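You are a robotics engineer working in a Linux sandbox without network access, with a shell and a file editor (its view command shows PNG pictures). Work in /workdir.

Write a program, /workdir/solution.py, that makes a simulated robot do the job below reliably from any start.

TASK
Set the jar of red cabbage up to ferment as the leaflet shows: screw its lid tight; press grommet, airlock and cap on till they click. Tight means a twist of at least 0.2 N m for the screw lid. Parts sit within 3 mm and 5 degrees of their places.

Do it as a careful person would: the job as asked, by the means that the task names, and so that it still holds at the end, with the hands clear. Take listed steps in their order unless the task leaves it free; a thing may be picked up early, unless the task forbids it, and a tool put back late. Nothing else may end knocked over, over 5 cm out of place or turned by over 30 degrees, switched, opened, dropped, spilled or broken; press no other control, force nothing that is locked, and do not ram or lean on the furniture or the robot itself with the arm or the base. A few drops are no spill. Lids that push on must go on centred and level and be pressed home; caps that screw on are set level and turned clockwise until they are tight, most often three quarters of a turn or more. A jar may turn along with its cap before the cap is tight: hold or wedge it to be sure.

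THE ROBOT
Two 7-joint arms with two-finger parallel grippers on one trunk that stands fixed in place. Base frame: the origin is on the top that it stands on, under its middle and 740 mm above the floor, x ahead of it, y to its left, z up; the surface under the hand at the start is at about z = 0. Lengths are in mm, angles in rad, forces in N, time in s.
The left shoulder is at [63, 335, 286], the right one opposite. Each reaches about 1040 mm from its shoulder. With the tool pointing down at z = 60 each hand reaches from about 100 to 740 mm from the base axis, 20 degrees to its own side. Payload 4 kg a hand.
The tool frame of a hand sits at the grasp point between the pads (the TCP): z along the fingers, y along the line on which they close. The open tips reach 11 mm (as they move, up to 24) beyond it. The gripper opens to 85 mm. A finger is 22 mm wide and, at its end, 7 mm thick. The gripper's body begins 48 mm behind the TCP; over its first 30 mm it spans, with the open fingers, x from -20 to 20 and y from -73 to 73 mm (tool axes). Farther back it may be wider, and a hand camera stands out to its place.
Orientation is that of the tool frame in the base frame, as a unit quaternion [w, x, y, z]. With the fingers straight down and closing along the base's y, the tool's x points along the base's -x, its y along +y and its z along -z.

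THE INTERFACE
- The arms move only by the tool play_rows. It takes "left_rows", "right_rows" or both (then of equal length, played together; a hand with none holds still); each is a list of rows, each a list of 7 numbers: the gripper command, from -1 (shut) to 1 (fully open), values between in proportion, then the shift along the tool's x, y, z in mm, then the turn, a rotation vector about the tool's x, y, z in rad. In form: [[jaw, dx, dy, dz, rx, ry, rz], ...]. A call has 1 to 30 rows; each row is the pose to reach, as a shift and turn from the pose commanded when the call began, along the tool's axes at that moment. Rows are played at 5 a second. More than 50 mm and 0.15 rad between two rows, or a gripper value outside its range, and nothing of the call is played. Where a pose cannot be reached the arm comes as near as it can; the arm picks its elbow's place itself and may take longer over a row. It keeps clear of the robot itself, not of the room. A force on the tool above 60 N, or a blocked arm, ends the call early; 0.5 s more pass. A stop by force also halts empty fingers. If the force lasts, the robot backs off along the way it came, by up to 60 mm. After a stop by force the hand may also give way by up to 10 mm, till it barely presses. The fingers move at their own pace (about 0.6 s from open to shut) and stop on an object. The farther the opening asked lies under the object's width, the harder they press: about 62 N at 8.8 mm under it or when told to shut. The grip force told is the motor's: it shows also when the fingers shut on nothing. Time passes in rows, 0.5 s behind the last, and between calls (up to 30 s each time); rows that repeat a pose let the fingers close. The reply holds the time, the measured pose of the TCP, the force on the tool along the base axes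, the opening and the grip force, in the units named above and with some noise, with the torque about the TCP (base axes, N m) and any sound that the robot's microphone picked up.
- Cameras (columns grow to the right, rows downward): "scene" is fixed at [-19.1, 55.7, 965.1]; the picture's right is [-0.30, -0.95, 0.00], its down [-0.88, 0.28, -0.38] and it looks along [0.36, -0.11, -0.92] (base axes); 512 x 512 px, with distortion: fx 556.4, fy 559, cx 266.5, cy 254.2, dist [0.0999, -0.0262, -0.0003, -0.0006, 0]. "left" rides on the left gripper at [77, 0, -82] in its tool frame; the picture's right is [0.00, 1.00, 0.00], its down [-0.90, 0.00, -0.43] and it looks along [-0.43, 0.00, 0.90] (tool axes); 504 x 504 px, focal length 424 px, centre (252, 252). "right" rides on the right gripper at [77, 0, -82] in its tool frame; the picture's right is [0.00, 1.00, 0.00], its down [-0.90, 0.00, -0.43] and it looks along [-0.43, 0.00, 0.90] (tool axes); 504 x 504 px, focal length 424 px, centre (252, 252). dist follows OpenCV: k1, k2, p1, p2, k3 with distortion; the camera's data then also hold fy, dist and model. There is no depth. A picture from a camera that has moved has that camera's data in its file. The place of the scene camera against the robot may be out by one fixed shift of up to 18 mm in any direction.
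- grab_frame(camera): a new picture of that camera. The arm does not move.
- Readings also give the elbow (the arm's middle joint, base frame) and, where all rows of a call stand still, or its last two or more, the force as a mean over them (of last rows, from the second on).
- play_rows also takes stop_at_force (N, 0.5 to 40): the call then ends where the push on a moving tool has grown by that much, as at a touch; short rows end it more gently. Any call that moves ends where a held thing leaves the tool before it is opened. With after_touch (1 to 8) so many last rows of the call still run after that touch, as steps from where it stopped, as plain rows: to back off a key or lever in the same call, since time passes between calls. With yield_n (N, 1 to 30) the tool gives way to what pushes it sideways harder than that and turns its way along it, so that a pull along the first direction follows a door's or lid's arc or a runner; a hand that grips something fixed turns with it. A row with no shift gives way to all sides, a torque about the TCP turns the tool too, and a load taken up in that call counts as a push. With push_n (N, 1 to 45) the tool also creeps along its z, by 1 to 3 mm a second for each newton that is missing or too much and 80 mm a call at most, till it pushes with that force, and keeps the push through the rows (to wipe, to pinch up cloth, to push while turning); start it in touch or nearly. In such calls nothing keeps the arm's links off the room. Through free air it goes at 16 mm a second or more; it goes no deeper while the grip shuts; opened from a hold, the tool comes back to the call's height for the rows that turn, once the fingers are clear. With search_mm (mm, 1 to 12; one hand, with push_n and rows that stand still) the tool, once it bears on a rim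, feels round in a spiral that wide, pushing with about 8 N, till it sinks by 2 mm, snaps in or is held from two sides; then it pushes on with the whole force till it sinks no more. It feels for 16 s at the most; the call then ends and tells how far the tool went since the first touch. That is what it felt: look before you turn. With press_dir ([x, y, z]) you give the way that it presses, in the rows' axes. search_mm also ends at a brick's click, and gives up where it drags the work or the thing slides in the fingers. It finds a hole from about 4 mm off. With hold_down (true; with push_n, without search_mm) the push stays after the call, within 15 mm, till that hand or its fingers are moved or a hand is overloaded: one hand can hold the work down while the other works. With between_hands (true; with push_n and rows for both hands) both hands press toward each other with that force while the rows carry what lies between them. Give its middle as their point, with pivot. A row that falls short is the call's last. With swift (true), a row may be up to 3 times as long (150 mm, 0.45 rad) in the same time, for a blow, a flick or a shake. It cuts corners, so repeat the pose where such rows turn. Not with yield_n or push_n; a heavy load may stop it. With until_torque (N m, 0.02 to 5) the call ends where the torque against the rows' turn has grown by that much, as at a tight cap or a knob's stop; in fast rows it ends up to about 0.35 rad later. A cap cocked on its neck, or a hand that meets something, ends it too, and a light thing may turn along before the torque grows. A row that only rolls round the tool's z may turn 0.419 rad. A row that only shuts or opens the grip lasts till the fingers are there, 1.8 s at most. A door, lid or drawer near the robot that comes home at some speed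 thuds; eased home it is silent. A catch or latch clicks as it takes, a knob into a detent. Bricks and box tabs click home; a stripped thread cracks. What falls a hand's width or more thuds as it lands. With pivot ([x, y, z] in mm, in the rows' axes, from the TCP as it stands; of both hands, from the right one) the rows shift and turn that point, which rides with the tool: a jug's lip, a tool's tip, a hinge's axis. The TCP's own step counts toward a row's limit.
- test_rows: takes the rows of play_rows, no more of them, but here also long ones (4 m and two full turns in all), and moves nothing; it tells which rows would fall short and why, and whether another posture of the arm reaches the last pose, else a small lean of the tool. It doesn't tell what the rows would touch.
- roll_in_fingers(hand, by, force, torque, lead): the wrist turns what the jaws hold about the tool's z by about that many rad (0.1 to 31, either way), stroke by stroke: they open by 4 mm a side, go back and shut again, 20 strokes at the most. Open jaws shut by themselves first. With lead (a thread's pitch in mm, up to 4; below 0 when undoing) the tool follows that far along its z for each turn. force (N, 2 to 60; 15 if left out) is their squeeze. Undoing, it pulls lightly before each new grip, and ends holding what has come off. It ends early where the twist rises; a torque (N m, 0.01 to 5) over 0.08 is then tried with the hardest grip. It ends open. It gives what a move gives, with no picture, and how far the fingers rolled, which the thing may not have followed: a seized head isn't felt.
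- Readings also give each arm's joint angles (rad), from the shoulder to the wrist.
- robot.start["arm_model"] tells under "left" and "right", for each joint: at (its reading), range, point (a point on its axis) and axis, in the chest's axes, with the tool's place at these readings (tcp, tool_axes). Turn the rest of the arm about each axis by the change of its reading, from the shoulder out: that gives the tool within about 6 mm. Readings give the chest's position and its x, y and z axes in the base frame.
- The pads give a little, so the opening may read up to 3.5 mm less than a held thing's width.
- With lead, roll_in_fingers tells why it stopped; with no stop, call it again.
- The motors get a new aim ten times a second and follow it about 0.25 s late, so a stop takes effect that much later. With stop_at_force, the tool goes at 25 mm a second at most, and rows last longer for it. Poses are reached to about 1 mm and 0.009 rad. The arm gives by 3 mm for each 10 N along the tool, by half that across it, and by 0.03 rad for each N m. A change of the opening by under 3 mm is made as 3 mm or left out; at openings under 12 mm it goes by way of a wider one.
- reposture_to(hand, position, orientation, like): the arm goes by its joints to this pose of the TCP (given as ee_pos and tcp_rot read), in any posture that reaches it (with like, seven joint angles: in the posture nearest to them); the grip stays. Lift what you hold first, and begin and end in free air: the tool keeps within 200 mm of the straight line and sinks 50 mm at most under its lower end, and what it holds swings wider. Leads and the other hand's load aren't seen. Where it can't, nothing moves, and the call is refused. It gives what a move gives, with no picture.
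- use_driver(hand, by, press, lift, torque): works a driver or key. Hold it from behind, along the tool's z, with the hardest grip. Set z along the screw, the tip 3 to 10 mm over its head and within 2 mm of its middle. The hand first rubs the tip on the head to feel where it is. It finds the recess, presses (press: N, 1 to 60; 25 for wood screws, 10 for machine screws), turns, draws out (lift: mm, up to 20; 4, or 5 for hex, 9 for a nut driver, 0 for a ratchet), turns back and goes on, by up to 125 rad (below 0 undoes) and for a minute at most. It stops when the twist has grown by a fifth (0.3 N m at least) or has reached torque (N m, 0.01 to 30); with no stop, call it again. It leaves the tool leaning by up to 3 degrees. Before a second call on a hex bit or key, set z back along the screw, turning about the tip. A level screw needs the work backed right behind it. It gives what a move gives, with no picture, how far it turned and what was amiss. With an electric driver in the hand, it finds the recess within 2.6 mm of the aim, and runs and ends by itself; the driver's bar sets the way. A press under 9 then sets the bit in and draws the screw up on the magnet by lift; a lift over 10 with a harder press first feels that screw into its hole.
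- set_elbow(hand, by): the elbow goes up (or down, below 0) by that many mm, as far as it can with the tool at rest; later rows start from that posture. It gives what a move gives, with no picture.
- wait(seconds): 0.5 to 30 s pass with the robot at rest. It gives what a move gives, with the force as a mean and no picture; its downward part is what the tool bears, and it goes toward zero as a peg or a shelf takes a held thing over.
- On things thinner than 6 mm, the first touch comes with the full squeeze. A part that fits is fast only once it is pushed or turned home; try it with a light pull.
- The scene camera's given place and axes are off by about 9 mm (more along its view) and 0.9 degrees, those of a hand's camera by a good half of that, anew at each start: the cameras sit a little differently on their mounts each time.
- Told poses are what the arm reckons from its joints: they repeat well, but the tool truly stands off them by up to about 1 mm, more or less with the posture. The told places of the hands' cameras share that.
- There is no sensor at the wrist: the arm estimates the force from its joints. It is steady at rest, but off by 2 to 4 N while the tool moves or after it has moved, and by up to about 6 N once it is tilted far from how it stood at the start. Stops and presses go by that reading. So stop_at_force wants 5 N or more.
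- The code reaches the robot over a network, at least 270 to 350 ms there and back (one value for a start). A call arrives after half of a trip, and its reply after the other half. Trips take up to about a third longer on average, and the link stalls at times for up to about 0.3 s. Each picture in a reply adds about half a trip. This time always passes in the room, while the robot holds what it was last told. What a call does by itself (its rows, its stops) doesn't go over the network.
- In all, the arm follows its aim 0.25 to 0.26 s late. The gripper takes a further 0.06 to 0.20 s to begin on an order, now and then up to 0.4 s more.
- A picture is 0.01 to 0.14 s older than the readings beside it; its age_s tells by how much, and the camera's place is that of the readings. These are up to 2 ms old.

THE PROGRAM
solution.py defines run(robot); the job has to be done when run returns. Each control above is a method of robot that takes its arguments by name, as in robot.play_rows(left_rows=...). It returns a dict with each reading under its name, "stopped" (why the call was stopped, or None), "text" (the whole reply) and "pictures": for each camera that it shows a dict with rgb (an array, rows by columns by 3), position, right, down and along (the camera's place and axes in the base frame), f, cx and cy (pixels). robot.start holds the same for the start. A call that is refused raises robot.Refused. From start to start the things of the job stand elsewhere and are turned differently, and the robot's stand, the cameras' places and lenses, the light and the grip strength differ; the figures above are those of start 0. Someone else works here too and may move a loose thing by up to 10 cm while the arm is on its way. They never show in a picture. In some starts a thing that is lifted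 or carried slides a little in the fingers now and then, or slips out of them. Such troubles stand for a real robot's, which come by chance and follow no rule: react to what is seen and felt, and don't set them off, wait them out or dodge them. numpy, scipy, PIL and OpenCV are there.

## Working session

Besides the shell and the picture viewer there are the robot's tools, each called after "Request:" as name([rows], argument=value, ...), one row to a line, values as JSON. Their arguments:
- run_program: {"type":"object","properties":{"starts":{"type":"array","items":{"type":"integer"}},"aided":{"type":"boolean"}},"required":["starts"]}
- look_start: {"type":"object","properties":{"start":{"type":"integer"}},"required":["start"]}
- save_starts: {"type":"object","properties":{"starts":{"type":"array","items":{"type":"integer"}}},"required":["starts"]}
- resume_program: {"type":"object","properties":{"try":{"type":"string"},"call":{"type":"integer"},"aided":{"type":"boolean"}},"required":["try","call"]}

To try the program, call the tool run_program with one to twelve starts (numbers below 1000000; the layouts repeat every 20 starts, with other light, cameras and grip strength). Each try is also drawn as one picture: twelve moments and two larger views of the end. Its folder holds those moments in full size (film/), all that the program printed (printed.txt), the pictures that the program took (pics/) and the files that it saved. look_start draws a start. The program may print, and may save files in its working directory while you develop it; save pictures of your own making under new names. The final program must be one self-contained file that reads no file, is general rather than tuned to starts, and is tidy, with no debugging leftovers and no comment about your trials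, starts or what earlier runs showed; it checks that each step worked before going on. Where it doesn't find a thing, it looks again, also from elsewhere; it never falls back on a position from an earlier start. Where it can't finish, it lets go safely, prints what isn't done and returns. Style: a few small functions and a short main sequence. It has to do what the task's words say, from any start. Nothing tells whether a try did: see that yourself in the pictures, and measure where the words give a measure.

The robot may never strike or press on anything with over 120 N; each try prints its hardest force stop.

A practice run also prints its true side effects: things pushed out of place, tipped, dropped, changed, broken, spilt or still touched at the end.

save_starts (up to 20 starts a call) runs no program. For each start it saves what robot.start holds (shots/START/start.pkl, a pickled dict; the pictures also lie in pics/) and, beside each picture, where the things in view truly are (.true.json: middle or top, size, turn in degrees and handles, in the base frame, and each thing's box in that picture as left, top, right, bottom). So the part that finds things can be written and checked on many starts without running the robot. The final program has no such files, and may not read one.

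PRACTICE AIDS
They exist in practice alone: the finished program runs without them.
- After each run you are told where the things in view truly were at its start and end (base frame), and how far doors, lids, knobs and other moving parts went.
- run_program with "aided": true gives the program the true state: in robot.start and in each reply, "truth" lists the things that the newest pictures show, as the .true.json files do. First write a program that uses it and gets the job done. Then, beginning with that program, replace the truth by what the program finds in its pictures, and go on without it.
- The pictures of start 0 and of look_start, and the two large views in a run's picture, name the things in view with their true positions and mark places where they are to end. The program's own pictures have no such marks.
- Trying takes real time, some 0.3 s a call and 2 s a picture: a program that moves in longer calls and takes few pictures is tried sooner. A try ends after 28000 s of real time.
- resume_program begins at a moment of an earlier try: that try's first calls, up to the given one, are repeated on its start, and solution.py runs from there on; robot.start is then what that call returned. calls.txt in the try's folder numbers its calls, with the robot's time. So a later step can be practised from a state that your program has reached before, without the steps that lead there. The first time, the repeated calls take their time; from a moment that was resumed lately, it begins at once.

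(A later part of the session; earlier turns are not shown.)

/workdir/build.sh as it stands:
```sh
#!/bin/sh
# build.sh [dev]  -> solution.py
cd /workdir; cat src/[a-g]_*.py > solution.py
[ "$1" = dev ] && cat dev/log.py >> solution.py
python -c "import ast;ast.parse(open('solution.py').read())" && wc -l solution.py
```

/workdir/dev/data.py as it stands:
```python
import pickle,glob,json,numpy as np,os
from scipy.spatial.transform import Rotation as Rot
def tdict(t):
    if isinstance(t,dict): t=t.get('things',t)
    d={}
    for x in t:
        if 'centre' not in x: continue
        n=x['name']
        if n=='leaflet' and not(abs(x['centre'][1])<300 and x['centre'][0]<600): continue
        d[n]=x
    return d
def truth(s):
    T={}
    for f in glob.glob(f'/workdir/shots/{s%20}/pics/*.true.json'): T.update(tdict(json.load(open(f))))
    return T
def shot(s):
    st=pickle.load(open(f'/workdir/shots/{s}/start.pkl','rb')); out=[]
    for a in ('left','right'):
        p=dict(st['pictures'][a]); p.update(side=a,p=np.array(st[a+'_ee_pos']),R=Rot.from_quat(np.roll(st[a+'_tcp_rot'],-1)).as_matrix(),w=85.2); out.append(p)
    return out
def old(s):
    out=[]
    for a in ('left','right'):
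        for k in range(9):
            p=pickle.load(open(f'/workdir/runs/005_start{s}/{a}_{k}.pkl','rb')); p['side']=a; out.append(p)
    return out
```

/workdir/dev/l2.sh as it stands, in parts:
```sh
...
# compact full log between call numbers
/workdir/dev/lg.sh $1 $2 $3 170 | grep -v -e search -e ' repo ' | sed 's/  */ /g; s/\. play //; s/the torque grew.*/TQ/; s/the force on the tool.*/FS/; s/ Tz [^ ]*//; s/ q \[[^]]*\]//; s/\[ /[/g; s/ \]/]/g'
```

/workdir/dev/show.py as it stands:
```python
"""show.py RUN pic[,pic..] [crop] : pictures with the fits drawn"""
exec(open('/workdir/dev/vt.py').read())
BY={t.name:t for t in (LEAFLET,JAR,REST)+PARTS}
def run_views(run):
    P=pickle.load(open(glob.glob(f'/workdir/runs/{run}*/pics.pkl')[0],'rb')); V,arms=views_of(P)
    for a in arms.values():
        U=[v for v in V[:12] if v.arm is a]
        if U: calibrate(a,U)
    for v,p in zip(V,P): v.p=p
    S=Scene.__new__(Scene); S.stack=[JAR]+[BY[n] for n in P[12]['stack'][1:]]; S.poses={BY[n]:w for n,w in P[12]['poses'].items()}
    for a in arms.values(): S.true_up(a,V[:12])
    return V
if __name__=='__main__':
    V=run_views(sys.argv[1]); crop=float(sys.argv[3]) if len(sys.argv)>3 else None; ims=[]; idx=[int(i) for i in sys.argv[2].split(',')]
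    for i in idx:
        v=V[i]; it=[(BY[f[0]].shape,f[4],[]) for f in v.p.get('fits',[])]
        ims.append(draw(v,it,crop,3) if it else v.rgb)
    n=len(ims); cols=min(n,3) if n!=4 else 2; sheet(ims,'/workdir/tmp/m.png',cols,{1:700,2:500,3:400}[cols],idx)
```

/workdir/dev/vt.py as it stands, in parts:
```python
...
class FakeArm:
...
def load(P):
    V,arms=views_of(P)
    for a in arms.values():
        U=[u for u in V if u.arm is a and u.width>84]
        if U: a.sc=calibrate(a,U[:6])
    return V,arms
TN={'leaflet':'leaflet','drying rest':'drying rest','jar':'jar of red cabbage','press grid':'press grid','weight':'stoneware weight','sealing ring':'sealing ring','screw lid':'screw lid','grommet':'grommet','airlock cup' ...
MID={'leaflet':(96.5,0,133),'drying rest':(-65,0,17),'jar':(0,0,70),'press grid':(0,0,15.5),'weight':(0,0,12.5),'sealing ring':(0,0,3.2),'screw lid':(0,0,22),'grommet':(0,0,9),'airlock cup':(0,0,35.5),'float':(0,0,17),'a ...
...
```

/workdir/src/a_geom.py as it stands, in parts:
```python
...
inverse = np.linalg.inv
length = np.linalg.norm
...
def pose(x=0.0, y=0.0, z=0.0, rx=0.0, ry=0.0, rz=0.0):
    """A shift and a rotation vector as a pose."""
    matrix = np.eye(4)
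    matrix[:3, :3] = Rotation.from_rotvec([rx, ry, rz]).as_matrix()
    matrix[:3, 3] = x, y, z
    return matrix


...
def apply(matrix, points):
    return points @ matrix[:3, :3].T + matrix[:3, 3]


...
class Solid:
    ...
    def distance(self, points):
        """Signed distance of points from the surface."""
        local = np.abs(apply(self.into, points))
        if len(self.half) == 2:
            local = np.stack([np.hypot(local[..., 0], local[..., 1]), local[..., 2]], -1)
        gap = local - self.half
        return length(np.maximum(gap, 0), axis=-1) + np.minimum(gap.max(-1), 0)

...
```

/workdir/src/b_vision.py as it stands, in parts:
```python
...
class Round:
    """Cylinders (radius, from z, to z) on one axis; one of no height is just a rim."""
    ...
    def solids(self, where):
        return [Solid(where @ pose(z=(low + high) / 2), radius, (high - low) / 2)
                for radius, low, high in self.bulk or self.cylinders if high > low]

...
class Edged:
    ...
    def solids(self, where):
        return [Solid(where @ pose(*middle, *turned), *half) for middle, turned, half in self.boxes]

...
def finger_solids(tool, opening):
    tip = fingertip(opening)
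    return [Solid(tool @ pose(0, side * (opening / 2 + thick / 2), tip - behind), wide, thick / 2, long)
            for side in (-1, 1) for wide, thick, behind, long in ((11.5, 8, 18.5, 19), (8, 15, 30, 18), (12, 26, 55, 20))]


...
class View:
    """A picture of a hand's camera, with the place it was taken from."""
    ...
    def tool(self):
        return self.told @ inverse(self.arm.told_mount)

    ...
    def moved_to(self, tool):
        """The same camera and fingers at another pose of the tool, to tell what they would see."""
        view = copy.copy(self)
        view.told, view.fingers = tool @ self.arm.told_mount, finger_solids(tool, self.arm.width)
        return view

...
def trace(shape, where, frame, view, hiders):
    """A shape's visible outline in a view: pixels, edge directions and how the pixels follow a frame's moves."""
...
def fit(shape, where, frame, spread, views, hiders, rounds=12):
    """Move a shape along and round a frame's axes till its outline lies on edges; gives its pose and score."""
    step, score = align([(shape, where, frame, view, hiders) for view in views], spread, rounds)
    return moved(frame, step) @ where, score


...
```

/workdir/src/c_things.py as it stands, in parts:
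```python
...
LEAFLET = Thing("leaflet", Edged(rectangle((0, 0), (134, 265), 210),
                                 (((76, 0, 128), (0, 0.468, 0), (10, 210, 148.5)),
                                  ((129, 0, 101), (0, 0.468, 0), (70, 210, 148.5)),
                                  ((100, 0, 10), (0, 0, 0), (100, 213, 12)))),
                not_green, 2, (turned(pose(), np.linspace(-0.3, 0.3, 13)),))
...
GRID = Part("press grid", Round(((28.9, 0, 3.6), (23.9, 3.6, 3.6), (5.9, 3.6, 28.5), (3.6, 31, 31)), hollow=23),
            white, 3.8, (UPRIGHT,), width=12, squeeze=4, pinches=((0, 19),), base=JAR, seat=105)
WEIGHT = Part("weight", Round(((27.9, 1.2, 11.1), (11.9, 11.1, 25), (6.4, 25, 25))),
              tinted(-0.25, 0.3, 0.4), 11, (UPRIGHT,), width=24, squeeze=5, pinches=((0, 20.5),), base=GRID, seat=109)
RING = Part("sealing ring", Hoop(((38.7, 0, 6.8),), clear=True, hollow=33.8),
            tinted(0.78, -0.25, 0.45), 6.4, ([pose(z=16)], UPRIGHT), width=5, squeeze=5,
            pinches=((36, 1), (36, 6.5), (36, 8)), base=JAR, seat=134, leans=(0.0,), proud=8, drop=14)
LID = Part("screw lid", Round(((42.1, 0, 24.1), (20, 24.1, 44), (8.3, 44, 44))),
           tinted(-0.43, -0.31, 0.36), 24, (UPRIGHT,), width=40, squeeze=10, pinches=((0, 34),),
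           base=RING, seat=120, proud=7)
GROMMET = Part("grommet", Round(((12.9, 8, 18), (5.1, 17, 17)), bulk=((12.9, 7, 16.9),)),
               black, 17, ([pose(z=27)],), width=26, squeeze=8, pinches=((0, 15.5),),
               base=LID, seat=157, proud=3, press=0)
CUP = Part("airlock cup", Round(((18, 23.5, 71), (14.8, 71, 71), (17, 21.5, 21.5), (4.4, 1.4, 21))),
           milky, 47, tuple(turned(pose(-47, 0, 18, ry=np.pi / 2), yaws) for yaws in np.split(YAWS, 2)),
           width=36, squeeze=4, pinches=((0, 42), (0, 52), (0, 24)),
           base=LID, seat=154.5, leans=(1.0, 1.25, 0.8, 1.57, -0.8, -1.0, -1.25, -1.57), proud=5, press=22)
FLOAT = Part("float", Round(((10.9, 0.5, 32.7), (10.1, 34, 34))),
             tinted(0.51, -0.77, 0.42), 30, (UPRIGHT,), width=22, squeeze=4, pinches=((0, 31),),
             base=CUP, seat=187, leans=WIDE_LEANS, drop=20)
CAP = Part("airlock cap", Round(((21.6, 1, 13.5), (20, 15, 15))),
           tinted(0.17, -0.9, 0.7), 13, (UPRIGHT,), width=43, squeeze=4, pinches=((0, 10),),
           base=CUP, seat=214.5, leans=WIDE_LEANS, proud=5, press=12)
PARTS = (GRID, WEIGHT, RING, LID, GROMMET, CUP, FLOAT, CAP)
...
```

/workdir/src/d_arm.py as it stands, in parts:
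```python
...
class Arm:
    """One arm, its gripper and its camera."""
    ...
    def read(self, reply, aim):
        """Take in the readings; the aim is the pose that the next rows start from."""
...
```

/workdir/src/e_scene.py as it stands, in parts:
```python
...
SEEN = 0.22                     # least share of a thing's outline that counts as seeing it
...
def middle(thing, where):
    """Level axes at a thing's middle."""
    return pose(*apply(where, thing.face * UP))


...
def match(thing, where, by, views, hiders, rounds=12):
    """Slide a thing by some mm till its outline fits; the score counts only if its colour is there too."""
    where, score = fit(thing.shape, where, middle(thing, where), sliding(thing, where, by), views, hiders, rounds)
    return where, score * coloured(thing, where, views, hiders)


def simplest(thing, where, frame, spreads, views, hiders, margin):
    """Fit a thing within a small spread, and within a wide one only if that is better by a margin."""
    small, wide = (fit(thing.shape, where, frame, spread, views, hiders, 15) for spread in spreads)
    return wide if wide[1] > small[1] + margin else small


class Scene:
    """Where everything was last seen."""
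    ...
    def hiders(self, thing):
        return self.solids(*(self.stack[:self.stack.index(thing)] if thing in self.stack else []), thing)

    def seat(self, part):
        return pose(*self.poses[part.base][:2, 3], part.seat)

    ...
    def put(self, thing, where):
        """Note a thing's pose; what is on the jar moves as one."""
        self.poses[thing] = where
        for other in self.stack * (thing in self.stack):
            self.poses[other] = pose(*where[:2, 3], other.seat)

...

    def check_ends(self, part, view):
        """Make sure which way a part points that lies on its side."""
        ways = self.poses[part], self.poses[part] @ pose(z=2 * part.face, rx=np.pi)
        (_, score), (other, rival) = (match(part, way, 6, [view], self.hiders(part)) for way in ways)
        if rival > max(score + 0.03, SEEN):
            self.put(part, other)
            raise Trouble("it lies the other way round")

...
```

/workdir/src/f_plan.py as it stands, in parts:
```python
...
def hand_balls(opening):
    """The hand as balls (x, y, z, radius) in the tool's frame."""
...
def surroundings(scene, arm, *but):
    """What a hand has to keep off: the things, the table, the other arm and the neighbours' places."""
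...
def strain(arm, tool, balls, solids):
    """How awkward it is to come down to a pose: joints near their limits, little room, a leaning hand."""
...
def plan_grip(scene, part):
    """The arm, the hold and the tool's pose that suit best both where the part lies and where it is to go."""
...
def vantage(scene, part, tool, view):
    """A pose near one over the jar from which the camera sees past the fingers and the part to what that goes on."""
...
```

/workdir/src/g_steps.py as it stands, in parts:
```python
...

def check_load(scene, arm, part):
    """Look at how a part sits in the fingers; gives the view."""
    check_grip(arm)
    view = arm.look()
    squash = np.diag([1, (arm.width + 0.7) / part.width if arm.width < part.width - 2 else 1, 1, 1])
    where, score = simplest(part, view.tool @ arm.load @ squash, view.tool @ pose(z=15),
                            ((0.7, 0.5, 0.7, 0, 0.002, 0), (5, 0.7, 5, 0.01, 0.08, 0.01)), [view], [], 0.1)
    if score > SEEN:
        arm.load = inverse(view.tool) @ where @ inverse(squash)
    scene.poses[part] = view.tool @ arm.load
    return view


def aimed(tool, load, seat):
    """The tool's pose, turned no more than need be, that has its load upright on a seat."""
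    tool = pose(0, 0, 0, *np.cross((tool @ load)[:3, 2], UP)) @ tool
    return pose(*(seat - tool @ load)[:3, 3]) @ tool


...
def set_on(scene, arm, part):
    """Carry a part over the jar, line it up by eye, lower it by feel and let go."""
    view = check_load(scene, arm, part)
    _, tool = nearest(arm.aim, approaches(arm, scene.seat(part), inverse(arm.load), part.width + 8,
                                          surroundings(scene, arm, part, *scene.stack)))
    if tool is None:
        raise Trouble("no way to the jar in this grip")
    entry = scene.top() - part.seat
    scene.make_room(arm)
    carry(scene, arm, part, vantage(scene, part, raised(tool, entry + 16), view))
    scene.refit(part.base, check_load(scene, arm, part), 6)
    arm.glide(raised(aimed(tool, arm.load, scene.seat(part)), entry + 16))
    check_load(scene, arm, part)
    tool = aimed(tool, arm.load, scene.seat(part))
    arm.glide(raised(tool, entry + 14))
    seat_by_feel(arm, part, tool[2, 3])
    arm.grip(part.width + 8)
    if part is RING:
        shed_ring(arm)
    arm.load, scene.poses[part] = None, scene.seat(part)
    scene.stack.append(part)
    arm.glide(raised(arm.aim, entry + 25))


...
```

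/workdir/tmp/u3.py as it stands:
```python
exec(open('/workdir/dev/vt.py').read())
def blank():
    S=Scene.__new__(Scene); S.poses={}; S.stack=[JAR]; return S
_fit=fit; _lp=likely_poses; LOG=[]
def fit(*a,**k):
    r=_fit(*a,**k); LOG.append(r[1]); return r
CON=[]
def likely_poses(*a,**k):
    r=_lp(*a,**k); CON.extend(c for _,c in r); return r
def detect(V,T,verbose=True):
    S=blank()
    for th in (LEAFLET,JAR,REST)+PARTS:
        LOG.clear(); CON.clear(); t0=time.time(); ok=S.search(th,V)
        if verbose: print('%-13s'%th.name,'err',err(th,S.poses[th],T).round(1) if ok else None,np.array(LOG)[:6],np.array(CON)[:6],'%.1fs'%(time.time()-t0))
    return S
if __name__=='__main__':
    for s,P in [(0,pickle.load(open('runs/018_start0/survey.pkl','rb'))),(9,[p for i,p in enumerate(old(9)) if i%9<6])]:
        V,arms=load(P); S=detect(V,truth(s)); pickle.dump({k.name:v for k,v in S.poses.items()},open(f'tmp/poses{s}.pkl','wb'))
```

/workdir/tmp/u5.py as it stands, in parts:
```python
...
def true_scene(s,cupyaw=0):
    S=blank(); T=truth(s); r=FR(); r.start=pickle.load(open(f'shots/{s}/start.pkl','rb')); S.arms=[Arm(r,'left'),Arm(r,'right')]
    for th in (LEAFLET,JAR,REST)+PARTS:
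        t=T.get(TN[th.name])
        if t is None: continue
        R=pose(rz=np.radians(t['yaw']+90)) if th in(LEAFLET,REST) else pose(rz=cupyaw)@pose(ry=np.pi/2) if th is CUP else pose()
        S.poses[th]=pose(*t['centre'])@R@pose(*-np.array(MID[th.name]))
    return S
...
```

View /workdir/tmp/m.png

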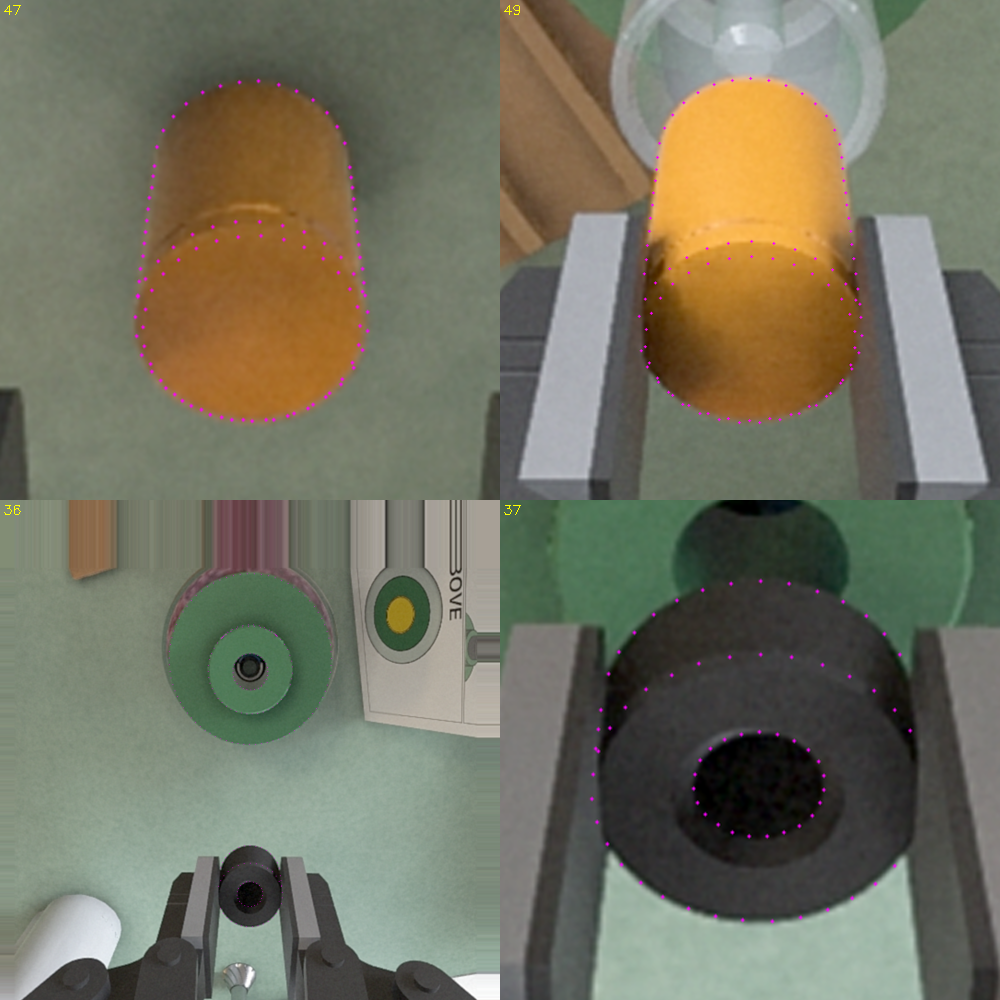

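```bash
cd /workdir && cat > tmp/u19.py <<'EOF'
exec(open('/workdir/dev/show.py').read().split("if __name__")[0])
import dataclasses, os
C=[]
for d in sorted(sum([glob.glob(f'/workdir/runs/{r}_*/pics.pkl') for r in ('034','035','036','037','039')],[])):
    r=d.split('/')[-2]
    try: V=run_views(r+'/../'+r)
    except Exception as e: print(r,'skip',e); continue
    for i,v in enumerate(V):
        if v.p['load'] is not None and v.p.get('fits') and v.p['fits'][0][0] in('float','grommet','airlock cap','airlock cup'):
            v.p={k:x for k,x in v.p.items() if k!='rgb'}
            C.append((r,i,dict(told=v.told,focal=v.focal,centre=v.centre,edges=v.edges.astype(np.float16),told_mount=v.arm.told_mount,mount=v.arm.mount,fingers_w=v.p['w'],p=v.p,truth=v.truth)))
pickle.dump(C,open('/workdir/tmp/inhand.pkl','wb')); print(len(C))
EOF
time python tmp/u19.py; sed -n 1,30p dev/vt.py
```

```text
039_start14 skip list index out of range
73
import sys,time; sys.path.insert(0,'/workdir/dev')
from data import *; from sheet import *
for f in ('a_geom','b_vision','c_things','d_arm','e_scene'): exec(open(f'/workdir/src/{f}.py').read())
np.set_printoptions(suppress=True,precision=2,linewidth=160)
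NOM=np.eye(4); a=np.arcsin(0.4305); NOM[:3]=np.column_stack([[0,1,0],[-np.cos(a),0,-np.sin(a)],[-np.sin(a),0,np.cos(a)],[77,0,-81.5]])
class FakeArm:
    def __init__(s): s.told_mount=NOM.copy(); s.mount=NOM.copy()
def views_of(P,arms=None):
    arms=arms or {'left':FakeArm(),'right':FakeArm()}; V=[]
    for p in P:
        A=arms[p['side']]; A.width=float(p['w']); A.pose=np.eye(4); A.pose[:3,:3]=p['R']; A.pose[:3,3]=p['p']
        v=View(A,p); v.rgb=p['rgb']; v.width=A.width; v.truth=tdict(p['truth']) if p.get('truth') else {}; V.append(v)
    return V,arms
def draw(view,items,crop=None,k=3,gamma=0.7):
    im=(255*(view.rgb/255)**gamma).astype(np.uint8); im=cv2.resize(im,None,fx=k,fy=k,interpolation=cv2.INTER_CUBIC); allp=[]
    for shape,where,hid in items:
        px=trace(shape,where,where,view,hid)[0]; allp.append(px)
        for q in px: cv2.circle(im,tuple(np.round((q+0.5)*k-0.5).astype(int)),1,(255,0,255) if k<5 else (255,255,0),-1)
    allp=np.vstack(allp)
    if crop and len(allp):
        c=(allp.min(0)+allp.max(0))/2*k; h=int((allp.max(0)-allp.min(0)).max()/2*k*crop)+10
        im=cv2.getRectSubPix(im,(2*h,2*h),(float(c[0]),float(c[1])))
    return im
def load(P):
    V,arms=views_of(P)
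    for a in arms.values():
        U=[u for u in V if u.arm is a and u.width>84]
        if U: a.sc=calibrate(a,U[:6])
    return V,arms
TN={'leaflet':'leaflet','drying rest':'drying rest','jar':'jar of red cabbage','press grid':'press grid','weight':'stoneware weight','sealing ring':'sealing ring','screw lid':'screw lid','grommet':'grommet','airlock cup':'airlock cup','float':'float','airlock cap':'airlock cap'}
real	0m45.956s
user	1m11.985s
sys	0m2.523s
```

```bash
cd /workdir && cat > tmp/u20.py <<'EOF'
exec(open('/workdir/dev/show.py').read().split("if __name__")[0])
import dataclasses
C=pickle.load(open('/workdir/tmp/inhand.pkl','rb'))
def mk(d):
    v=View.__new__(View); A=FakeArm(); A.mount=d['mount']; A.told_mount=d['told_mount']; A.width=d['fingers_w']; v.arm=A
    v.told=d['told']; v.focal=d['focal']; v.centre=d['centre']; v.edges=np.float32(d['edges']); v.shades=np.zeros((504,504,3)); v.fingers=finger_solids(v.tool,A.width); v.p=d['p']; v.truth=d['truth']; return v
V=[(r,i,mk(d)) for r,i,d in C]
def ev(name,shape,small,show=False):
    part=dataclasses.replace(BY[name],shape=shape); E=[]; last={}
    for r,i,v in V:
        if v.p['fits'][0][0]!=name or TN[name] not in v.truth: continue
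        w=v.arm.width; load=last.get(r,v.p['load']) if len(v.p['fits'])==1 else v.p['load']
        squash=np.diag([1,(w+0.7)/part.width if w<part.width-2 else 1,1,1])
        W,sc=simplest(part,v.tool@load@squash,v.tool@pose(z=15),(small,(5,0.7,5,0.01,0.08,0.01)),[v],[],0.1)
        W=W@inverse(squash); last[r]=inverse(v.tool)@W
        e=(apply(W,np.array(MID[name],float))-v.truth[TN[name]]['centre'])@v.tool[:3,:3]
        if len(v.p['fits'])==1: E.append(np.r_[e,sc])
    E=np.array(E); print(name,shape.cylinders,small[:3],'\n    mean',E.mean(0),'sd',E.std(0)[:3], E[:,0].round(1) if show else '')
if __name__=='__main__':
    S0=(0.7,0.5,0.7,0,0.002,0); S1=(0.7,0.5,0.15,0,0.002,0); S2=(0.7,0.3,0,0,0.002,0)
    for sm in (S0,S1,S2):
        ev('grommet',GROMMET.shape,sm,1); ev('float',FLOAT.shape,sm,1); ev('airlock cap',CAP.shape,sm,1)
    b=((12.9,7,16.9),)
    for cyl in (((12.75,8,18),(5.1,17,17)),((12.9,8,18),(5.1,16,16),(6.6,18,18)),((12.9,8,18),)): ev('grommet',Round(cyl,bulk=b),S1)
    for cyl in (((10.9,0.5,32.7),),((10.9,0.5,33.3),),((10.9,0.,33.3),),((10.9,1,33),),((10.8,0.5,32.7),(10.1,34,34))): ev('float',Round(cyl),S1)
EOF
time python tmp/u20.py
```

```text
grommet ((12.9, 8, 18), (5.1, 17, 17)) (0.7, 0.5, 0.7) 
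    mean [-0.64  0.31  0.43  0.72] sd [0.77 0.51 0.59] [-1.  -0.5 -0.7 -1.2  0.8  0.3 -0.  -1.7 -1.1  0.1 -0.9 -1.8]
float ((10.9, 0.5, 32.7), (10.1, 34, 34)) (0.7, 0.5, 0.7) 
    mean [-1.41  0.04  0.52  0.58] sd [0.47 0.36 0.31] [-0.6 -1.8 -0.9 -1.4 -1.9 -1.3 -1.9]
airlock cap ((21.6, 1, 13.5), (20, 15, 15)) (0.7, 0.5, 0.7) 
    mean [-0.87  0.49 -0.1   0.73] sd [0.45 0.53 0.46] [-0.7 -0.6 -1.3 -0.9 -0.1 -0.9 -1.6]
grommet ((12.9, 8, 18), (5.1, 17, 17)) (0.7, 0.5, 0.15) 
    mean [-0.54  0.32  0.33  0.72] sd [0.96 0.52 1.07] [-1.  -0.3 -0.5 -1.   0.9 -0.2 -0.5 -2.6 -1.1  0.3  1.1 -1.5]
float ((10.9, 0.5, 32.7), (10.1, 34, 34)) (0.7, 0.5, 0.15) 
    mean [-1.27  0.03  0.33  0.57] sd [0.49 0.36 0.46] [-0.5 -1.7 -0.6 -1.9 -1.5 -1.2 -1.4]
airlock cap ((21.6, 1, 13.5), (20, 15, 15)) (0.7, 0.5, 0.15) 
    mean [-0.92  0.49 -0.05  0.73] sd [0.45 0.54 0.43] [-0.8 -0.6 -1.4 -0.9 -0.1 -1.  -1.6]
grommet ((12.9, 8, 18), (5.1, 17, 17)) (0.7, 0.3, 0) 
    mean [-0.33  0.32  0.08  0.72] sd [1.09 0.53 1.18] [-1.2 -0.3 -0.1 -0.6  0.9  1.3 -0.6 -2.7 -1.   0.5  1.1 -1.2]
float ((10.9, 0.5, 32.7), (10.1, 34, 34)) (0.7, 0.3, 0) 
    mean [-1.2   0.03  0.23  0.56] sd [0.61 0.36 0.72] [-0.4 -1.5 -0.5 -2.4 -1.4 -1.1 -1.1]
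airlock cap ((21.6, 1, 13.5), (20, 15, 15)) (0.7, 0.3, 0) 
    mean [-0.95  0.49  0.01  0.73] sd [0.45 0.53 0.45] [-0.7 -0.7 -1.7 -1.1 -0.2 -0.9 -1.4]
grommet ((12.75, 8, 18), (5.1, 17, 17)) (0.7, 0.5, 0.15) 
    mean [ 0.09  0.32 -0.46  0.71] sd [0.9  0.51 0.84] 
grommet ((12.9, 8, 18), (5.1, 16, 16), (6.6, 18, 18)) (0.7, 0.5, 0.15) 
    mean [ 0.25  0.33 -0.68  0.62] sd [1.1  0.54 1.19] 
grommet ((12.9, 8, 18),) (0.7, 0.5, 0.15) 
    mean [-0.5   0.34  0.37  0.67] sd [1.28 0.53 1.36] 
float ((10.9, 0.5, 32.7),) (0.7, 0.5, 0.15) 
    mean [-1.33  0.05  0.36  0.62] sd [0.48 0.34 0.47] 
float ((10.9, 0.5, 33.3),) (0.7, 0.5, 0.15) 
    mean [-1.25  0.08  0.75  0.61] sd [0.47 0.34 0.44] 
float ((10.9, 0.0, 33.3),) (0.7, 0.5, 0.15) 
    mean [-1.54  0.05  1.04  0.62] sd [0.58 0.35 0.48] 
float ((10.9, 1, 33),) (0.7, 0.5, 0.15) 
    mean [-1.14  0.06  0.43  0.62] sd [0.45 0.34 0.41] 
float ((10.8, 0.5, 32.7), (10.1, 34, 34)) (0.7, 0.5, 0.15) 
    mean [-1.02  0.01  0.07  0.58] sd [0.5  0.35 0.46] 
real	0m20.632s
user	0m38.646s
sys	0m1.778s
```

```bash
cd /workdir && sed -i 's/Round(((10.9, 0.5, 32.7), (10.1, 34, 34)))/Round(((10.8, 1, 32.7), (10.1, 34, 34)))/; s/Round(((12.9, 8, 18), (5.1, 17, 17)), bulk=((12.9, 7, 16.9),))/Round(((12.8, 8, 18), (5.1, 17, 17)), bulk=((12.8, 7, 16.9),))/' src/c_things.py && for r in 034_start6 035_start7 035_start8 035_start9 035_start10 039_start7 039_start11 039_start12 039_start13; do f=runs/$r/log.txt; [ -f $f ] && echo == $r && awk '/set_on .* grommet/{p=1} /press .* grommet/{q=1} p{print} q&&/fit pic.*grommet/{exit}' $f | grep -a -e grommet -e 'stop' -e sear -e "screw lid" | grep -av '>>' | cut -c1-175 | sed 's/  */ /g; s/q \[[^]]*\]//; s/moved \[[^]]*\]//; s/Tz [^ ]*//' | tail -6 | head -6; done
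```

```text
== 034_start6
242 676 fit pic51 grommet 0.77/76/77  tilt 0.0 err [ 0.3 -1. -0.2] true [285.0, -29.0, 188.0] tilt 0
244 680 . play r [285.5 -29.9 197. ] F [-0.8 -0.3 2.5]  w 24.8 g23  stop the force on the tool changed by as 
245 682 . play r [285.7 -29.6 197. ] F [ 0.2 -0.1 0. ]  w 24.8 g23  stop the force on the tool changed by as 
246 688 . play r [284.4 -28.5 191.4] F [1.9 1.3 1.4]  w 24.8 g23  push,sear it sank and bears again, or is held from two sides; the commanded pose is
252 698 fit pic52 screw lid 0.49  tilt 0.0 err [-0.1 -1.3 0. ] true [285.0, -27.0, 142.0] tilt 0
252 698 fit pic52 grommet 0.88/87/88  tilt 0.0 err [-0.2 -0.8 -0.5] true [285.0, -27.0, 168.0] tilt 0
== 035_start7
201 541 fit pic36 grommet 0.79/78/79  tilt 0.0 err [ 1.2 -1. -0.5] true [332.0, -84.0, 251.0] tilt 0
201 541 fit pic36 screw lid 0.67  tilt 0.0 err [ 1.4 -0.6 0. ] true [332.0, -30.0, 142.0] tilt 0
203 544 fit pic37 grommet 0.76/76/77  tilt 0.0 err [ 0.8 -1.2 -0.5] true [333.0, -29.0, 190.0] tilt 0
205 548 . play r [333.3 -30.4 191.6] F [-1.5 0.1 1.6]  w 24.8 g31  stop the force on the tool changed by as 
211 560 fit pic38 screw lid 0.51  tilt 0.0 err [ 1. -0.5 0. ] true [332.0, -30.0, 142.0] tilt 0
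211 560 fit pic38 grommet 0.80/79/80  tilt 0.0 err [ 0.2 0. -0.3] true [333.0, -30.0, 168.0] tilt 0
== 035_start8
238 667 fit pic51 grommet 0.70/60/70  tilt 4.1 err [0.7 0.8 0.5] true [323.0, -74.0, 191.0] tilt 0
240 672 . play r [323.8 -74. 197.4] F [-1.4 0.9 -0.6]  w 24.7 g23  stop the force on the tool changed by as 
241 673 . play r [323.1 -74.5 197.3] F [-0.6 -1.1 -0.5]  w 24.7 g23  stop the force on the tool changed by as 
242 682 . play r [322. -71.4 192.1] F [-1.4 2.1 2.3]  w 24.7 g23  push,sear it sank and bears again, or is held from two sides; the commanded pos
248 692 fit pic52 screw lid 0.58  tilt 0.0 err [ 1. -1.3 0. ] true [322.0, -73.0, 142.0] tilt 0
248 692 fit pic52 grommet 0.73/72/73  tilt 0.0 err [ 0.7 -0.6 -1.6] true [322.0, -74.0, 168.0] tilt 0
== 035_start9
203 547 fit pic37 grommet 0.64/64/72  tilt 0.0 err [0.8 0.7 0.1] true [307.0, 49.0, 190.0] tilt 0
205 551 . play r [307.9 48.9 198. ] F [-0.3 -0.2 -1.2]  w 24.8 g28  stop the force on the tool changed by as 
206 552 . play r [308. 49. 198.] F [-1. 0.5 -0.1]  w 24.8 g27  stop the force on the tool changed by as 
207 560 . play r [307.1 48. 192.5] F [-0.6 -0.3 1.6]  w 24.8 g28  push,sear it sank and bears again, or is held from two sides; the commanded pose
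213 571 fit pic38 screw lid 0.55  tilt 0.0 err [0.3 0.5 0. ] true [307.0, 48.0, 142.0] tilt 0
213 571 fit pic38 grommet 0.86/86/87  tilt 0.0 err [ 0.5 0.6 -0.4] true [307.0, 48.0, 168.0] tilt 0
== 035_start10
200 519 fit pic36 grommet 0.75/74/75  tilt 0.0 err [-0.6 -0.6 0.3] true [276.0, -105.0, 250.0] tilt 0
200 519 fit pic36 screw lid 0.78  tilt 0.0 err [-0.2 -0.5 0. ] true [277.0, -50.0, 142.0] tilt 0
202 522 fit pic37 grommet 0.79/78/79  tilt 0.0 err [-0.9 -0.7 -0.1] true [277.0, -50.0, 189.0] tilt 0
204 526 . play r [277.2 -50.2 191.8] F [-0.6 0.4 1.9]  w 24.8 g24  stop the force on the tool changed by as 
210 537 fit pic38 screw lid 0.49  tilt 0.0 err [-0.6 -0.8 0. ] true [277.0, -50.0, 142.0] tilt 0
210 537 fit pic38 grommet 0.89/88/89  tilt 0.0 err [-0.8 -0.2 -0.2] true [277.0, -50.0, 168.0] tilt 0
== 039_start7
201 540 fit pic36 grommet 0.77/77/77  tilt 0.4 err [ 0.5 -0.1 -0.3] true [333.0, -85.0, 251.0] tilt 0
201 540 fit pic36 screw lid 0.69  tilt 0.0 err [ 0.9 -0.4 0. ] true [333.0, -30.0, 142.0] tilt 0
203 543 fit pic37 grommet 0.75/75/76  tilt 0.6 err [ 0.4 0.1 -0.4] true [333.0, -30.0, 190.0] tilt 0
205 548 . play r [333.6 -29.9 191.5] F [ 0.6 -2.7 1.4]  w 24.8 g32  stop the force on the tool changed by as 
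211 559 fit pic38 screw lid 0.56  tilt 0.0 err [ 0.8 -0.3 0. ] true [333.0, -30.0, 142.0] tilt 0
211 559 fit pic38 grommet 0.78/78/79  tilt 0.0 err [ 0.7 0.2 -0.8] true [333.0, -30.0, 168.0] tilt 0
== 039_start11
204 553 fit pic37 grommet 0.83/83/85  tilt 0.0 err [-0.4 -0.1 -0.8] true [326.0, -53.0, 190.0] tilt 0
206 557 . play r [326.5 -53.4 198. ] F [-0.4 -0.2 1.7]  w 24.8 g28  stop the force on the tool changed by as 
207 559 . play r [326.5 -53.2 198.1] F [-0.5 0.6 1.3]  w 24.8 g28  stop the force on the tool changed by as 
208 576 . play r [327.8 -53.4 194.1] F [-5.3 -0.4 0.9]  w 24.8 g28  push,sear 
214 588 fit pic38 screw lid 0.60  tilt 0.0 err [0.2 0.1 0. ] true [326.0, -54.0, 142.0] tilt 0
214 588 fit pic38 grommet 0.90/90/90  tilt 0.0 err [ 0.3 0.1 -0.7] true [326.0, -54.0, 168.0] tilt 0
== 039_start12
202 525 fit pic37 grommet 0.73/72/73  tilt 0.5 err [-0. -1.8 -1.9] true [332.0, -75.0, 190.0] tilt 0
204 529 . play r [332.1 -74.9 197. ] F [ 0.8 -0.9 -0.5]  w 26.0 g38  stop the force on the tool changed by as 
205 531 . play r [332.6 -74.5 197.2] F [ 1.9 -0.9 -0.9]  w 26.0 g38  stop the force on the tool changed by as 
206 548 . play r [332.5 -74.6 196.5] F [-4.6 -5.1 8. ]  w 26.0 g38  push,sear 
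213 560 fit pic38 screw lid 0.56  tilt 0.0 err [-0.3 0.6 0. ] true [333.0, -77.0, 142.0] tilt 0
213 560 fit pic38 grommet 0.67/31/67  tilt 21.2 err [-0.4 -0.5 -1. ] true [333.0, -78.0, 171.0] tilt 23
== 039_start13
205 532 fit pic37 grommet 0.64/64/65  tilt 0.3 err [-0.2 -1.2 -0.6] true [280.0, -100.0, 190.0] tilt 0
207 537 . play r [ 280. -100.1 196.7] F [ 0.3 0.6 -0.2]  w 24.9 g29  stop the force on the tool changed by as 
208 538 . play r [ 280.2 -100. 196.7] F [0.6 0.5 0.2]  w 24.9 g28  stop the force on the tool changed by as 
209 544 . play r [279.1 -98.9 191.1] F [-0.1 -1.2 0.5]  w 24.9 g29  push,sear it sank and bears again, or is held from two sides; the commanded pose
215 555 fit pic38 screw lid 0.55  tilt 0.0 err [ 0.5 -0.8 0. ] true [279.0, -99.0, 142.0] tilt 0
215 555 fit pic38 grommet 0.73/72/74  tilt 0.0 err [ 0.7 -0.8 0.3] true [279.0, -98.0, 168.0] tilt 0
```

```bash
cd /workdir && sed -i "s/ and v.p\['fits'\]\[0\]\[0\] in('float','grommet','airlock cap','airlock cup')//" tmp/u19.py && python tmp/u19.py && cat > tmp/u21.py <<'EOF'
exec(open('/workdir/tmp/u20.py').read().split("def ev(")[0])
R={}
for r,i,v in V:
    F=v.p['fits']; name=F[0][0]; part=BY[name]; base=part.base
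    if TN[name] not in v.truth or name=='press grid' and 0: continue
    w=v.arm.width; squash=np.diag([1,(w+0.7)/part.width if w<part.width-2 else 1,1,1])
    if len(F)==2: load=v.p['load']; tb=v.truth.get(TN[base.name])
    W,sc=simplest(part,v.tool@load@squash,v.tool@pose(z=15),((0.7,0.5,0.7,0,0.002,0),(5,0.7,5,0.01,0.08,0.01)),[v],[],0.1)
    W=W@inverse(squash); load=inverse(v.tool)@W
    if len(F)==2 or tb is None: continue
    B=v.p['poses'][base.name]
    B2,s2=fit(base.shape,B,middle(base,B),(1.5,1.5,0,0,0,0),[v],part.shape.solids(W))
    n=len(trace(base.shape,B,B,v,part.shape.solids(W))[0])
    x=v.tool[:3,0]*[1,1,0]+v.tool[:3,2]*[1,1,0]*(abs(v.tool[2,2])<.7); x/=np.linalg.norm(x); M=np.array([x,v.tool[:3,1]])
    e=M@(apply(W,np.array(MID[name],float))-v.truth[TN[name]]['centre'])
    e1,e2=(M@((b[:3,3]-tb['centre'])*[1,1,0]) for b in (B,B2))
    R.setdefault(name,[]).append(np.r_[e-e1,e-e2,s2,n])
for k,a in R.items():
    a=np.array(a); print(k,len(a),'mean',a.mean(0),'sd',a.std(0)[:4])
    if k in('grommet','airlock cup','float'): print(a)
EOF
python tmp/u21.py
```

```text
039_start14 skip list index out of range
161
press grid 11 mean [  0.19  -0.18   0.92  -0.17   0.4  348.73] sd [0.42 0.6  0.38 0.4 ]
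weight 11 mean [-0.07 -0.02  0.22 -0.03  0.62 81.45] sd [0.81 0.65 0.62 0.44]
sealing ring 11 mean [  0.47  -0.32   1.02  -0.28   0.36 245.45] sd [0.37 0.48 0.43 0.56]
screw lid 11 mean [-0.07 -0.13 -0.36 -0.14  0.38 22.64] sd [0.37 0.48 0.82 0.58]
grommet 12 mean [  0.21  -0.36   0.24  -0.3    0.53 178.67] sd [0.91 0.43 0.8  0.39]
[[  0.66   0.09   0.74  -0.2    0.48 178.  ]
 [ -0.07  -0.37   0.24  -0.19   0.5  179.  ]
 [  0.2   -0.68   0.27  -0.61   0.52 181.  ]
 [ -0.17  -0.65  -0.15  -0.43   0.49 180.  ]
 [  2.36  -0.3    2.07  -0.57   0.54 176.  ]
 [  0.04   0.18   0.34   0.39   0.51 177.  ]
 [  0.34  -0.74   0.46  -0.39   0.62 178.  ]
 [ -1.76   0.28  -1.56   0.12   0.54 180.  ]
 [  0.03  -0.81  -0.02  -0.75   0.5  184.  ]
 [  0.96  -0.58   0.61  -0.27   0.53 179.  ]
 [  0.37   0.22   0.35   0.27   0.54 176.  ]
 [ -0.44  -0.97  -0.47  -0.95   0.54 176.  ]]
airlock cup 7 mean [ 0.25 -0.22 -0.17 -0.27  0.5  72.86] sd [1.32 0.76 0.51 0.44]
[[  0.    -0.67  -0.07  -1.04   0.52  53.  ]
 [ -1.    -0.6   -0.42  -0.54   0.54  54.  ]
 [  1.54  -1.44  -1.18  -0.63   0.31  96.  ]
 [ -0.72   0.57  -0.12   0.13   0.48  71.  ]
 [ -0.5   -0.23   0.63   0.31   0.59 123.  ]
 [ -0.44  -0.21  -0.14  -0.12   0.51  53.  ]
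 [  2.9    1.03   0.15  -0.02   0.51  60.  ]]
float 7 mean [ -0.73  -0.18  -0.72  -0.12   0.75 115.14] sd [0.36 0.41 0.28 0.38]
[[ -1.06  -0.4   -0.89  -0.61   0.76 112.  ]
 [ -1.    -0.71  -0.98  -0.5    0.78 114.  ]
 [ -0.36  -0.38  -0.15  -0.2    0.71 114.  ]
 [ -0.53   0.58  -0.66   0.63   0.79 118.  ]
 [ -0.65   0.28  -0.73   0.02   0.8  118.  ]
 [ -1.29  -0.35  -1.04  -0.25   0.72 116.  ]
 [ -0.25  -0.25  -0.56   0.06   0.68 114.  ]]
airlock cap 7 mean [-0.62  0.16 -0.58  0.17  0.76 91.43] sd [0.36 0.48 0.43 0.35]
```

```bash
cd /workdir && cat > tmp/u22.py <<'EOF'
exec(open('/workdir/tmp/u20.py').read().split("def ev(")[0])
import dataclasses
part=GROMMET; name='grommet'; seen=set()
for r,i,v in V:
    F=v.p['fits']
    if F[0][0]!=name: continue
    if len(F)==2:
        if r in seen: skip=1; continue
        seen.add(r); skip=0; load=v.p['load']; continue
    if skip: continue
    w=v.arm.width; squash=np.diag([1,(w+0.7)/part.width if w<part.width-2 else 1,1,1])
    err=lambda W:((apply(W,np.array(MID[name],float))-v.truth[TN[name]]['centre'])@v.tool[:3,:3])[[0,2]]
    out=[r,w,err(v.tool@load)]
    for sp in ((0.7,0.5,0,0,0,0),(0.7,0.5,0.7,0,0.002,0),(5,0.7,5,0.01,0.08,0.01)):
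        W,sc=fit(part.shape,v.tool@load@squash,v.tool@pose(z=15),sp,[v],[],15); out+=[err(W@inverse(squash)),round(sc,2)]
    print(*out)
EOF
python tmp/u22.py
```

```text
034_start6 24.4 [-2.47  0.45] [-1.18  0.45] 0.72 [-0.7  -0.15] 0.76 [-0.72 -0.15] 0.77
034_start7 24.4 [-0.13 -0.08] [-0.27 -0.08] 0.72 [-0.07 -0.35] 0.72 [ 0.25 -0.59] 0.74
035_start10 24.4 [-0.27 -0.68] [-0.14 -0.68] 0.79 [-0.36 -0.4 ] 0.79 [-0.38 -0.4 ] 0.81
035_start7 24.4 [-0.82 -0.23] [-0.63 -0.23] 0.75 [-0.79 -0.03] 0.75 [-0.96  0.1 ] 0.77
035_start8 23.7 [-0.48  0.45] [-0.28  0.45] 0.59 [ 0.29 -0.28] 0.6 [ 1.38 -1.28] 0.71
035_start9 23.9 [ 0.46 -0.53] [ 0.79 -0.53] 0.64 [ 0.78 -0.51] 0.64 [ 1.6  -1.34] 0.71
039_start11 24.8 [ 1.03 -0.75] [ 1.12 -0.75] 0.76 [0.41 0.15] 0.81 [0.1  0.47] 0.84
039_start12 24.0 [ 0.45 -0.11] [-0.21 -0.11] 0.67 [-1.05  1.04] 0.73 [-1.24  1.24] 0.74
039_start13 24.4 [-1.16  0.42] [-0.98  0.42] 0.66 [-0.7   0.05] 0.66 [-0.87  0.25] 0.67
039_start7 24.4 [ 0.51 -0.13] [ 0.5  -0.13] 0.74 [ 0.56 -0.21] 0.74 [ 0.54 -0.2 ] 0.75
039_start8 23.1 [-1.42  0.05] [-0.9   0.05] 0.53 [-0.11 -0.93] 0.56 [ 1.26 -2.25] 0.65
```

```bash
cd /workdir && python - <<'EOF'
import sys; sys.path.insert(0,'dev'); from ed import *
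sub('src/e_scene.py', '''    def check_ends(self''', '''    def refine(self, thing, view):
        """Take a closer look into account, if it shows enough of a thing."""
        where, score = match(thing, self.poses[thing], 1.5, [view], self.hiders(thing))
        if score > 2 * SEEN:
            self.put(thing, where)

    def check_ends(self''')
sub('src/g_steps.py', '''    check_load(scene, arm, part)
    tool = aimed(''', '''    view = check_load(scene, arm, part)
    if LID in scene.fast:
        scene.refine(part.base, view)
    tool = aimed(''')
EOF
cat > tmp/u23.py <<'EOF'
exec(open('/workdir/tmp/u5.py').read().split("if __name__=='__main__':\n  for s")[0])
FREE=(GRID,WEIGHT,LID,CUP,FLOAT,CAP)
RAD={GRID:29,WEIGHT:28,LID:43,CUP:38,FLOAT:11,CAP:22}
def centre(S,p): return apply(S.poses[p],np.array(MID[p.name],float))
def gaps(S,p,c):
    pts=np.array([[c[0],c[1],z] for z in (4,20,60)])
    g={}
    for t,w in S.poses.items():
        if t is p or t in (RING,GROMMET): continue
        k='part' if t in FREE else t.name
        d=(length((centre(S,t)-c)[:2])-RAD[t]) if t in FREE else min(s.distance(pts).min() for s in t.shape.solids(w))
        g[k]=min(g.get(k,999),d-RAD[p])
    g['post']=length(c[:2])-RAD[p]; g['base']=min(length(c[:2]-[60,y]) for y in(330,-330))-RAD[p]
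    return g
if __name__=='__main__':
    G={}
    for s in range(20):
        S=true_scene(s)
        for p in FREE:
            if p in S.poses:
                for k,v in gaps(S,p,centre(S,p)).items(): G.setdefault(k,[]).append(v)
    for k,v in G.items(): print(k,np.sort(v)[:10].round())
EOF
python tmp/u23.py
```

```text
leaflet [-2.  0. 15. 15. 15. 22. 31. 31. 33. 43.]
jar [21. 28. 29. 34. 41. 49. 49. 49. 52. 61.]
drying rest [-13. -10.   3.   5.   8.  15.  26.  27.  29.  30.]
part [-16. -16.   0.   0.   4.   4.  20.  20.  26.  26.]
post [ 86.  88. 108. 112. 112. 114. 114. 118. 120. 121.]
base [ 90.  92. 100. 108. 109. 112. 114. 118. 118. 119.]
```

```bash
cd /workdir && cat > tmp/u24.py <<'EOF'
exec(open('/workdir/tmp/u23.py').read().split("if __name__=='__main__':\n    G")[0])
LIM=dict(leaflet=15,jar=21,part=15,post=86,base=90); LIM['drying rest']=12
def rand_scene(seed):
    rng=np.random.default_rng(seed); S=true_scene(seed%20); S.misses=[]; S.grips=[]
    for p in FREE: S.poses.pop(p,None)
    y0=S.poses[LEAFLET][1,3]
    for p in FREE:
        while 1:
            c=np.array([rng.uniform(30,480),y0+rng.uniform(-390,230),0])
            if all(v>LIM[k] for k,v in gaps(S,p,c).items()): break
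        R=pose(rz=rng.uniform(0,6.3))@pose(ry=np.pi/2) if p is CUP else pose()
        S.poses[p]=pose(c[0],c[1],18 if p is CUP else MID[p.name][2])@R@pose(*-np.array(MID[p.name]))
    return S
if __name__=='__main__':
  for seed in range(int(sys.argv[1]),int(sys.argv[2])):
    S=rand_scene(seed); out=[]
    for p in PARTS:
        if p not in S.poses: continue
        c=centre(S,p); g=gaps(S,p,c) if p in FREE else {}
        try:
            arm,hold,tool=plan_grip(S,p); k=strain(arm,tool,hand_balls(p.width+14),surroundings(S,arm,p))
            if k>3: out.append('%s %.1f'%(p.name,k))
        except Trouble: out.append('NONE %s at %s %s'%(p.name,c[:2].round(),{k:round(v) for k,v in g.items() if v<125 and (v<60 or k in('post','base'))}))
        S.poses[p]=S.seat(p); S.stack.append(p)
    print(seed,' | '.join(out),flush=True)
EOF
./build.sh dev; (python tmp/u24.py 0 100 > tmp/u24.txt 2>&1 &) ; python - <<'EOF'
exec(open('/workdir/tmp/u20.py').read().split("def ev(")[0]); exec(open('/workdir/src/f_plan.py').read())
class FR: pass
r=FR(); r.start=pickle.load(open('/workdir/shots/7/start.pkl','rb'))
for run,i,v in V:
    if v.p['fits'][0][0]=='airlock cup' and len(v.p['fits'])==2:
        S=Scene.__new__(Scene); S.poses={BY[n]:w for n,w in v.p['poses'].items()}; S.stack=[BY[n] for n in v.p['stack']]
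        A=Arm(r,v.p['side']); A.mount=v.arm.mount; A.told_mount=v.arm.told_mount; A.width=v.arm.width; A.load=v.p['load']; v.arm=A
        tool=min((v.tool@pose(y=y) for y in(-60,60)),key=lambda t:length(((t@A.load)-S.poses[LID])[:2,3]))
        t0=time.time(); st=vantage(S,CUP,tool,v)
        n=lambda stop:len(trace(LID.shape,S.poses[LID],S.poses[LID],v.moved_to(stop),CUP.shape.solids(stop@A.load))[0])
        print(run,i,'lean %.2f'%np.arctan2(tool[2,0],-tool[2,2]),'old',n(v.tool),'new',n(st),(inverse(tool)@st)[:3,3],'%.1fs'%(time.time()-t0))
EOF
```

```text
1295 solution.py
034_start6 56 lean 1.00 old 50 new 136 [  0. -90. -50.] 0.1s
035_start10 42 lean 1.00 old 59 new 188 [   0.  -90. -100.] 0.1s
035_start9 44 lean -1.25 old 54 new 124 [   0.   60. -100.] 0.1s
039_start11 42 lean 1.25 old 31 new 109 [  0. -90. -50.] 0.1s
039_start12 42 lean 1.00 old 48 new 152 [  0. -90. -50.] 0.1s
039_start13 42 lean 1.00 old 46 new 150 [  0.  90. -50.] 0.1s
039_start7 42 lean 1.57 old 7 new 25 [ -0.  60. -50.] 0.1s
039_start7 49 lean 1.57 old 6 new 22 [ -0.  60. -50.] 0.1s
039_start7 56 lean 1.56 old 7 new 23 [  0.  60. -50.] 0.1s
039_start7 71 lean 1.57 old 7 new 24 [  0.  60. -50.] 0.1s
039_start7 78 lean 1.57 old 6 new 24 [  0.  60. -50.] 0.1s
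039_start7 85 lean 1.57 old 7 new 24 [  0.  60. -50.] 0.1s
039_start7 100 lean 1.57 old 7 new 24 [  0.  60. -50.] 0.1s
039_start8 44 lean 1.25 old 29 new 150 [  -0.  -90. -100.] 0.1s
```

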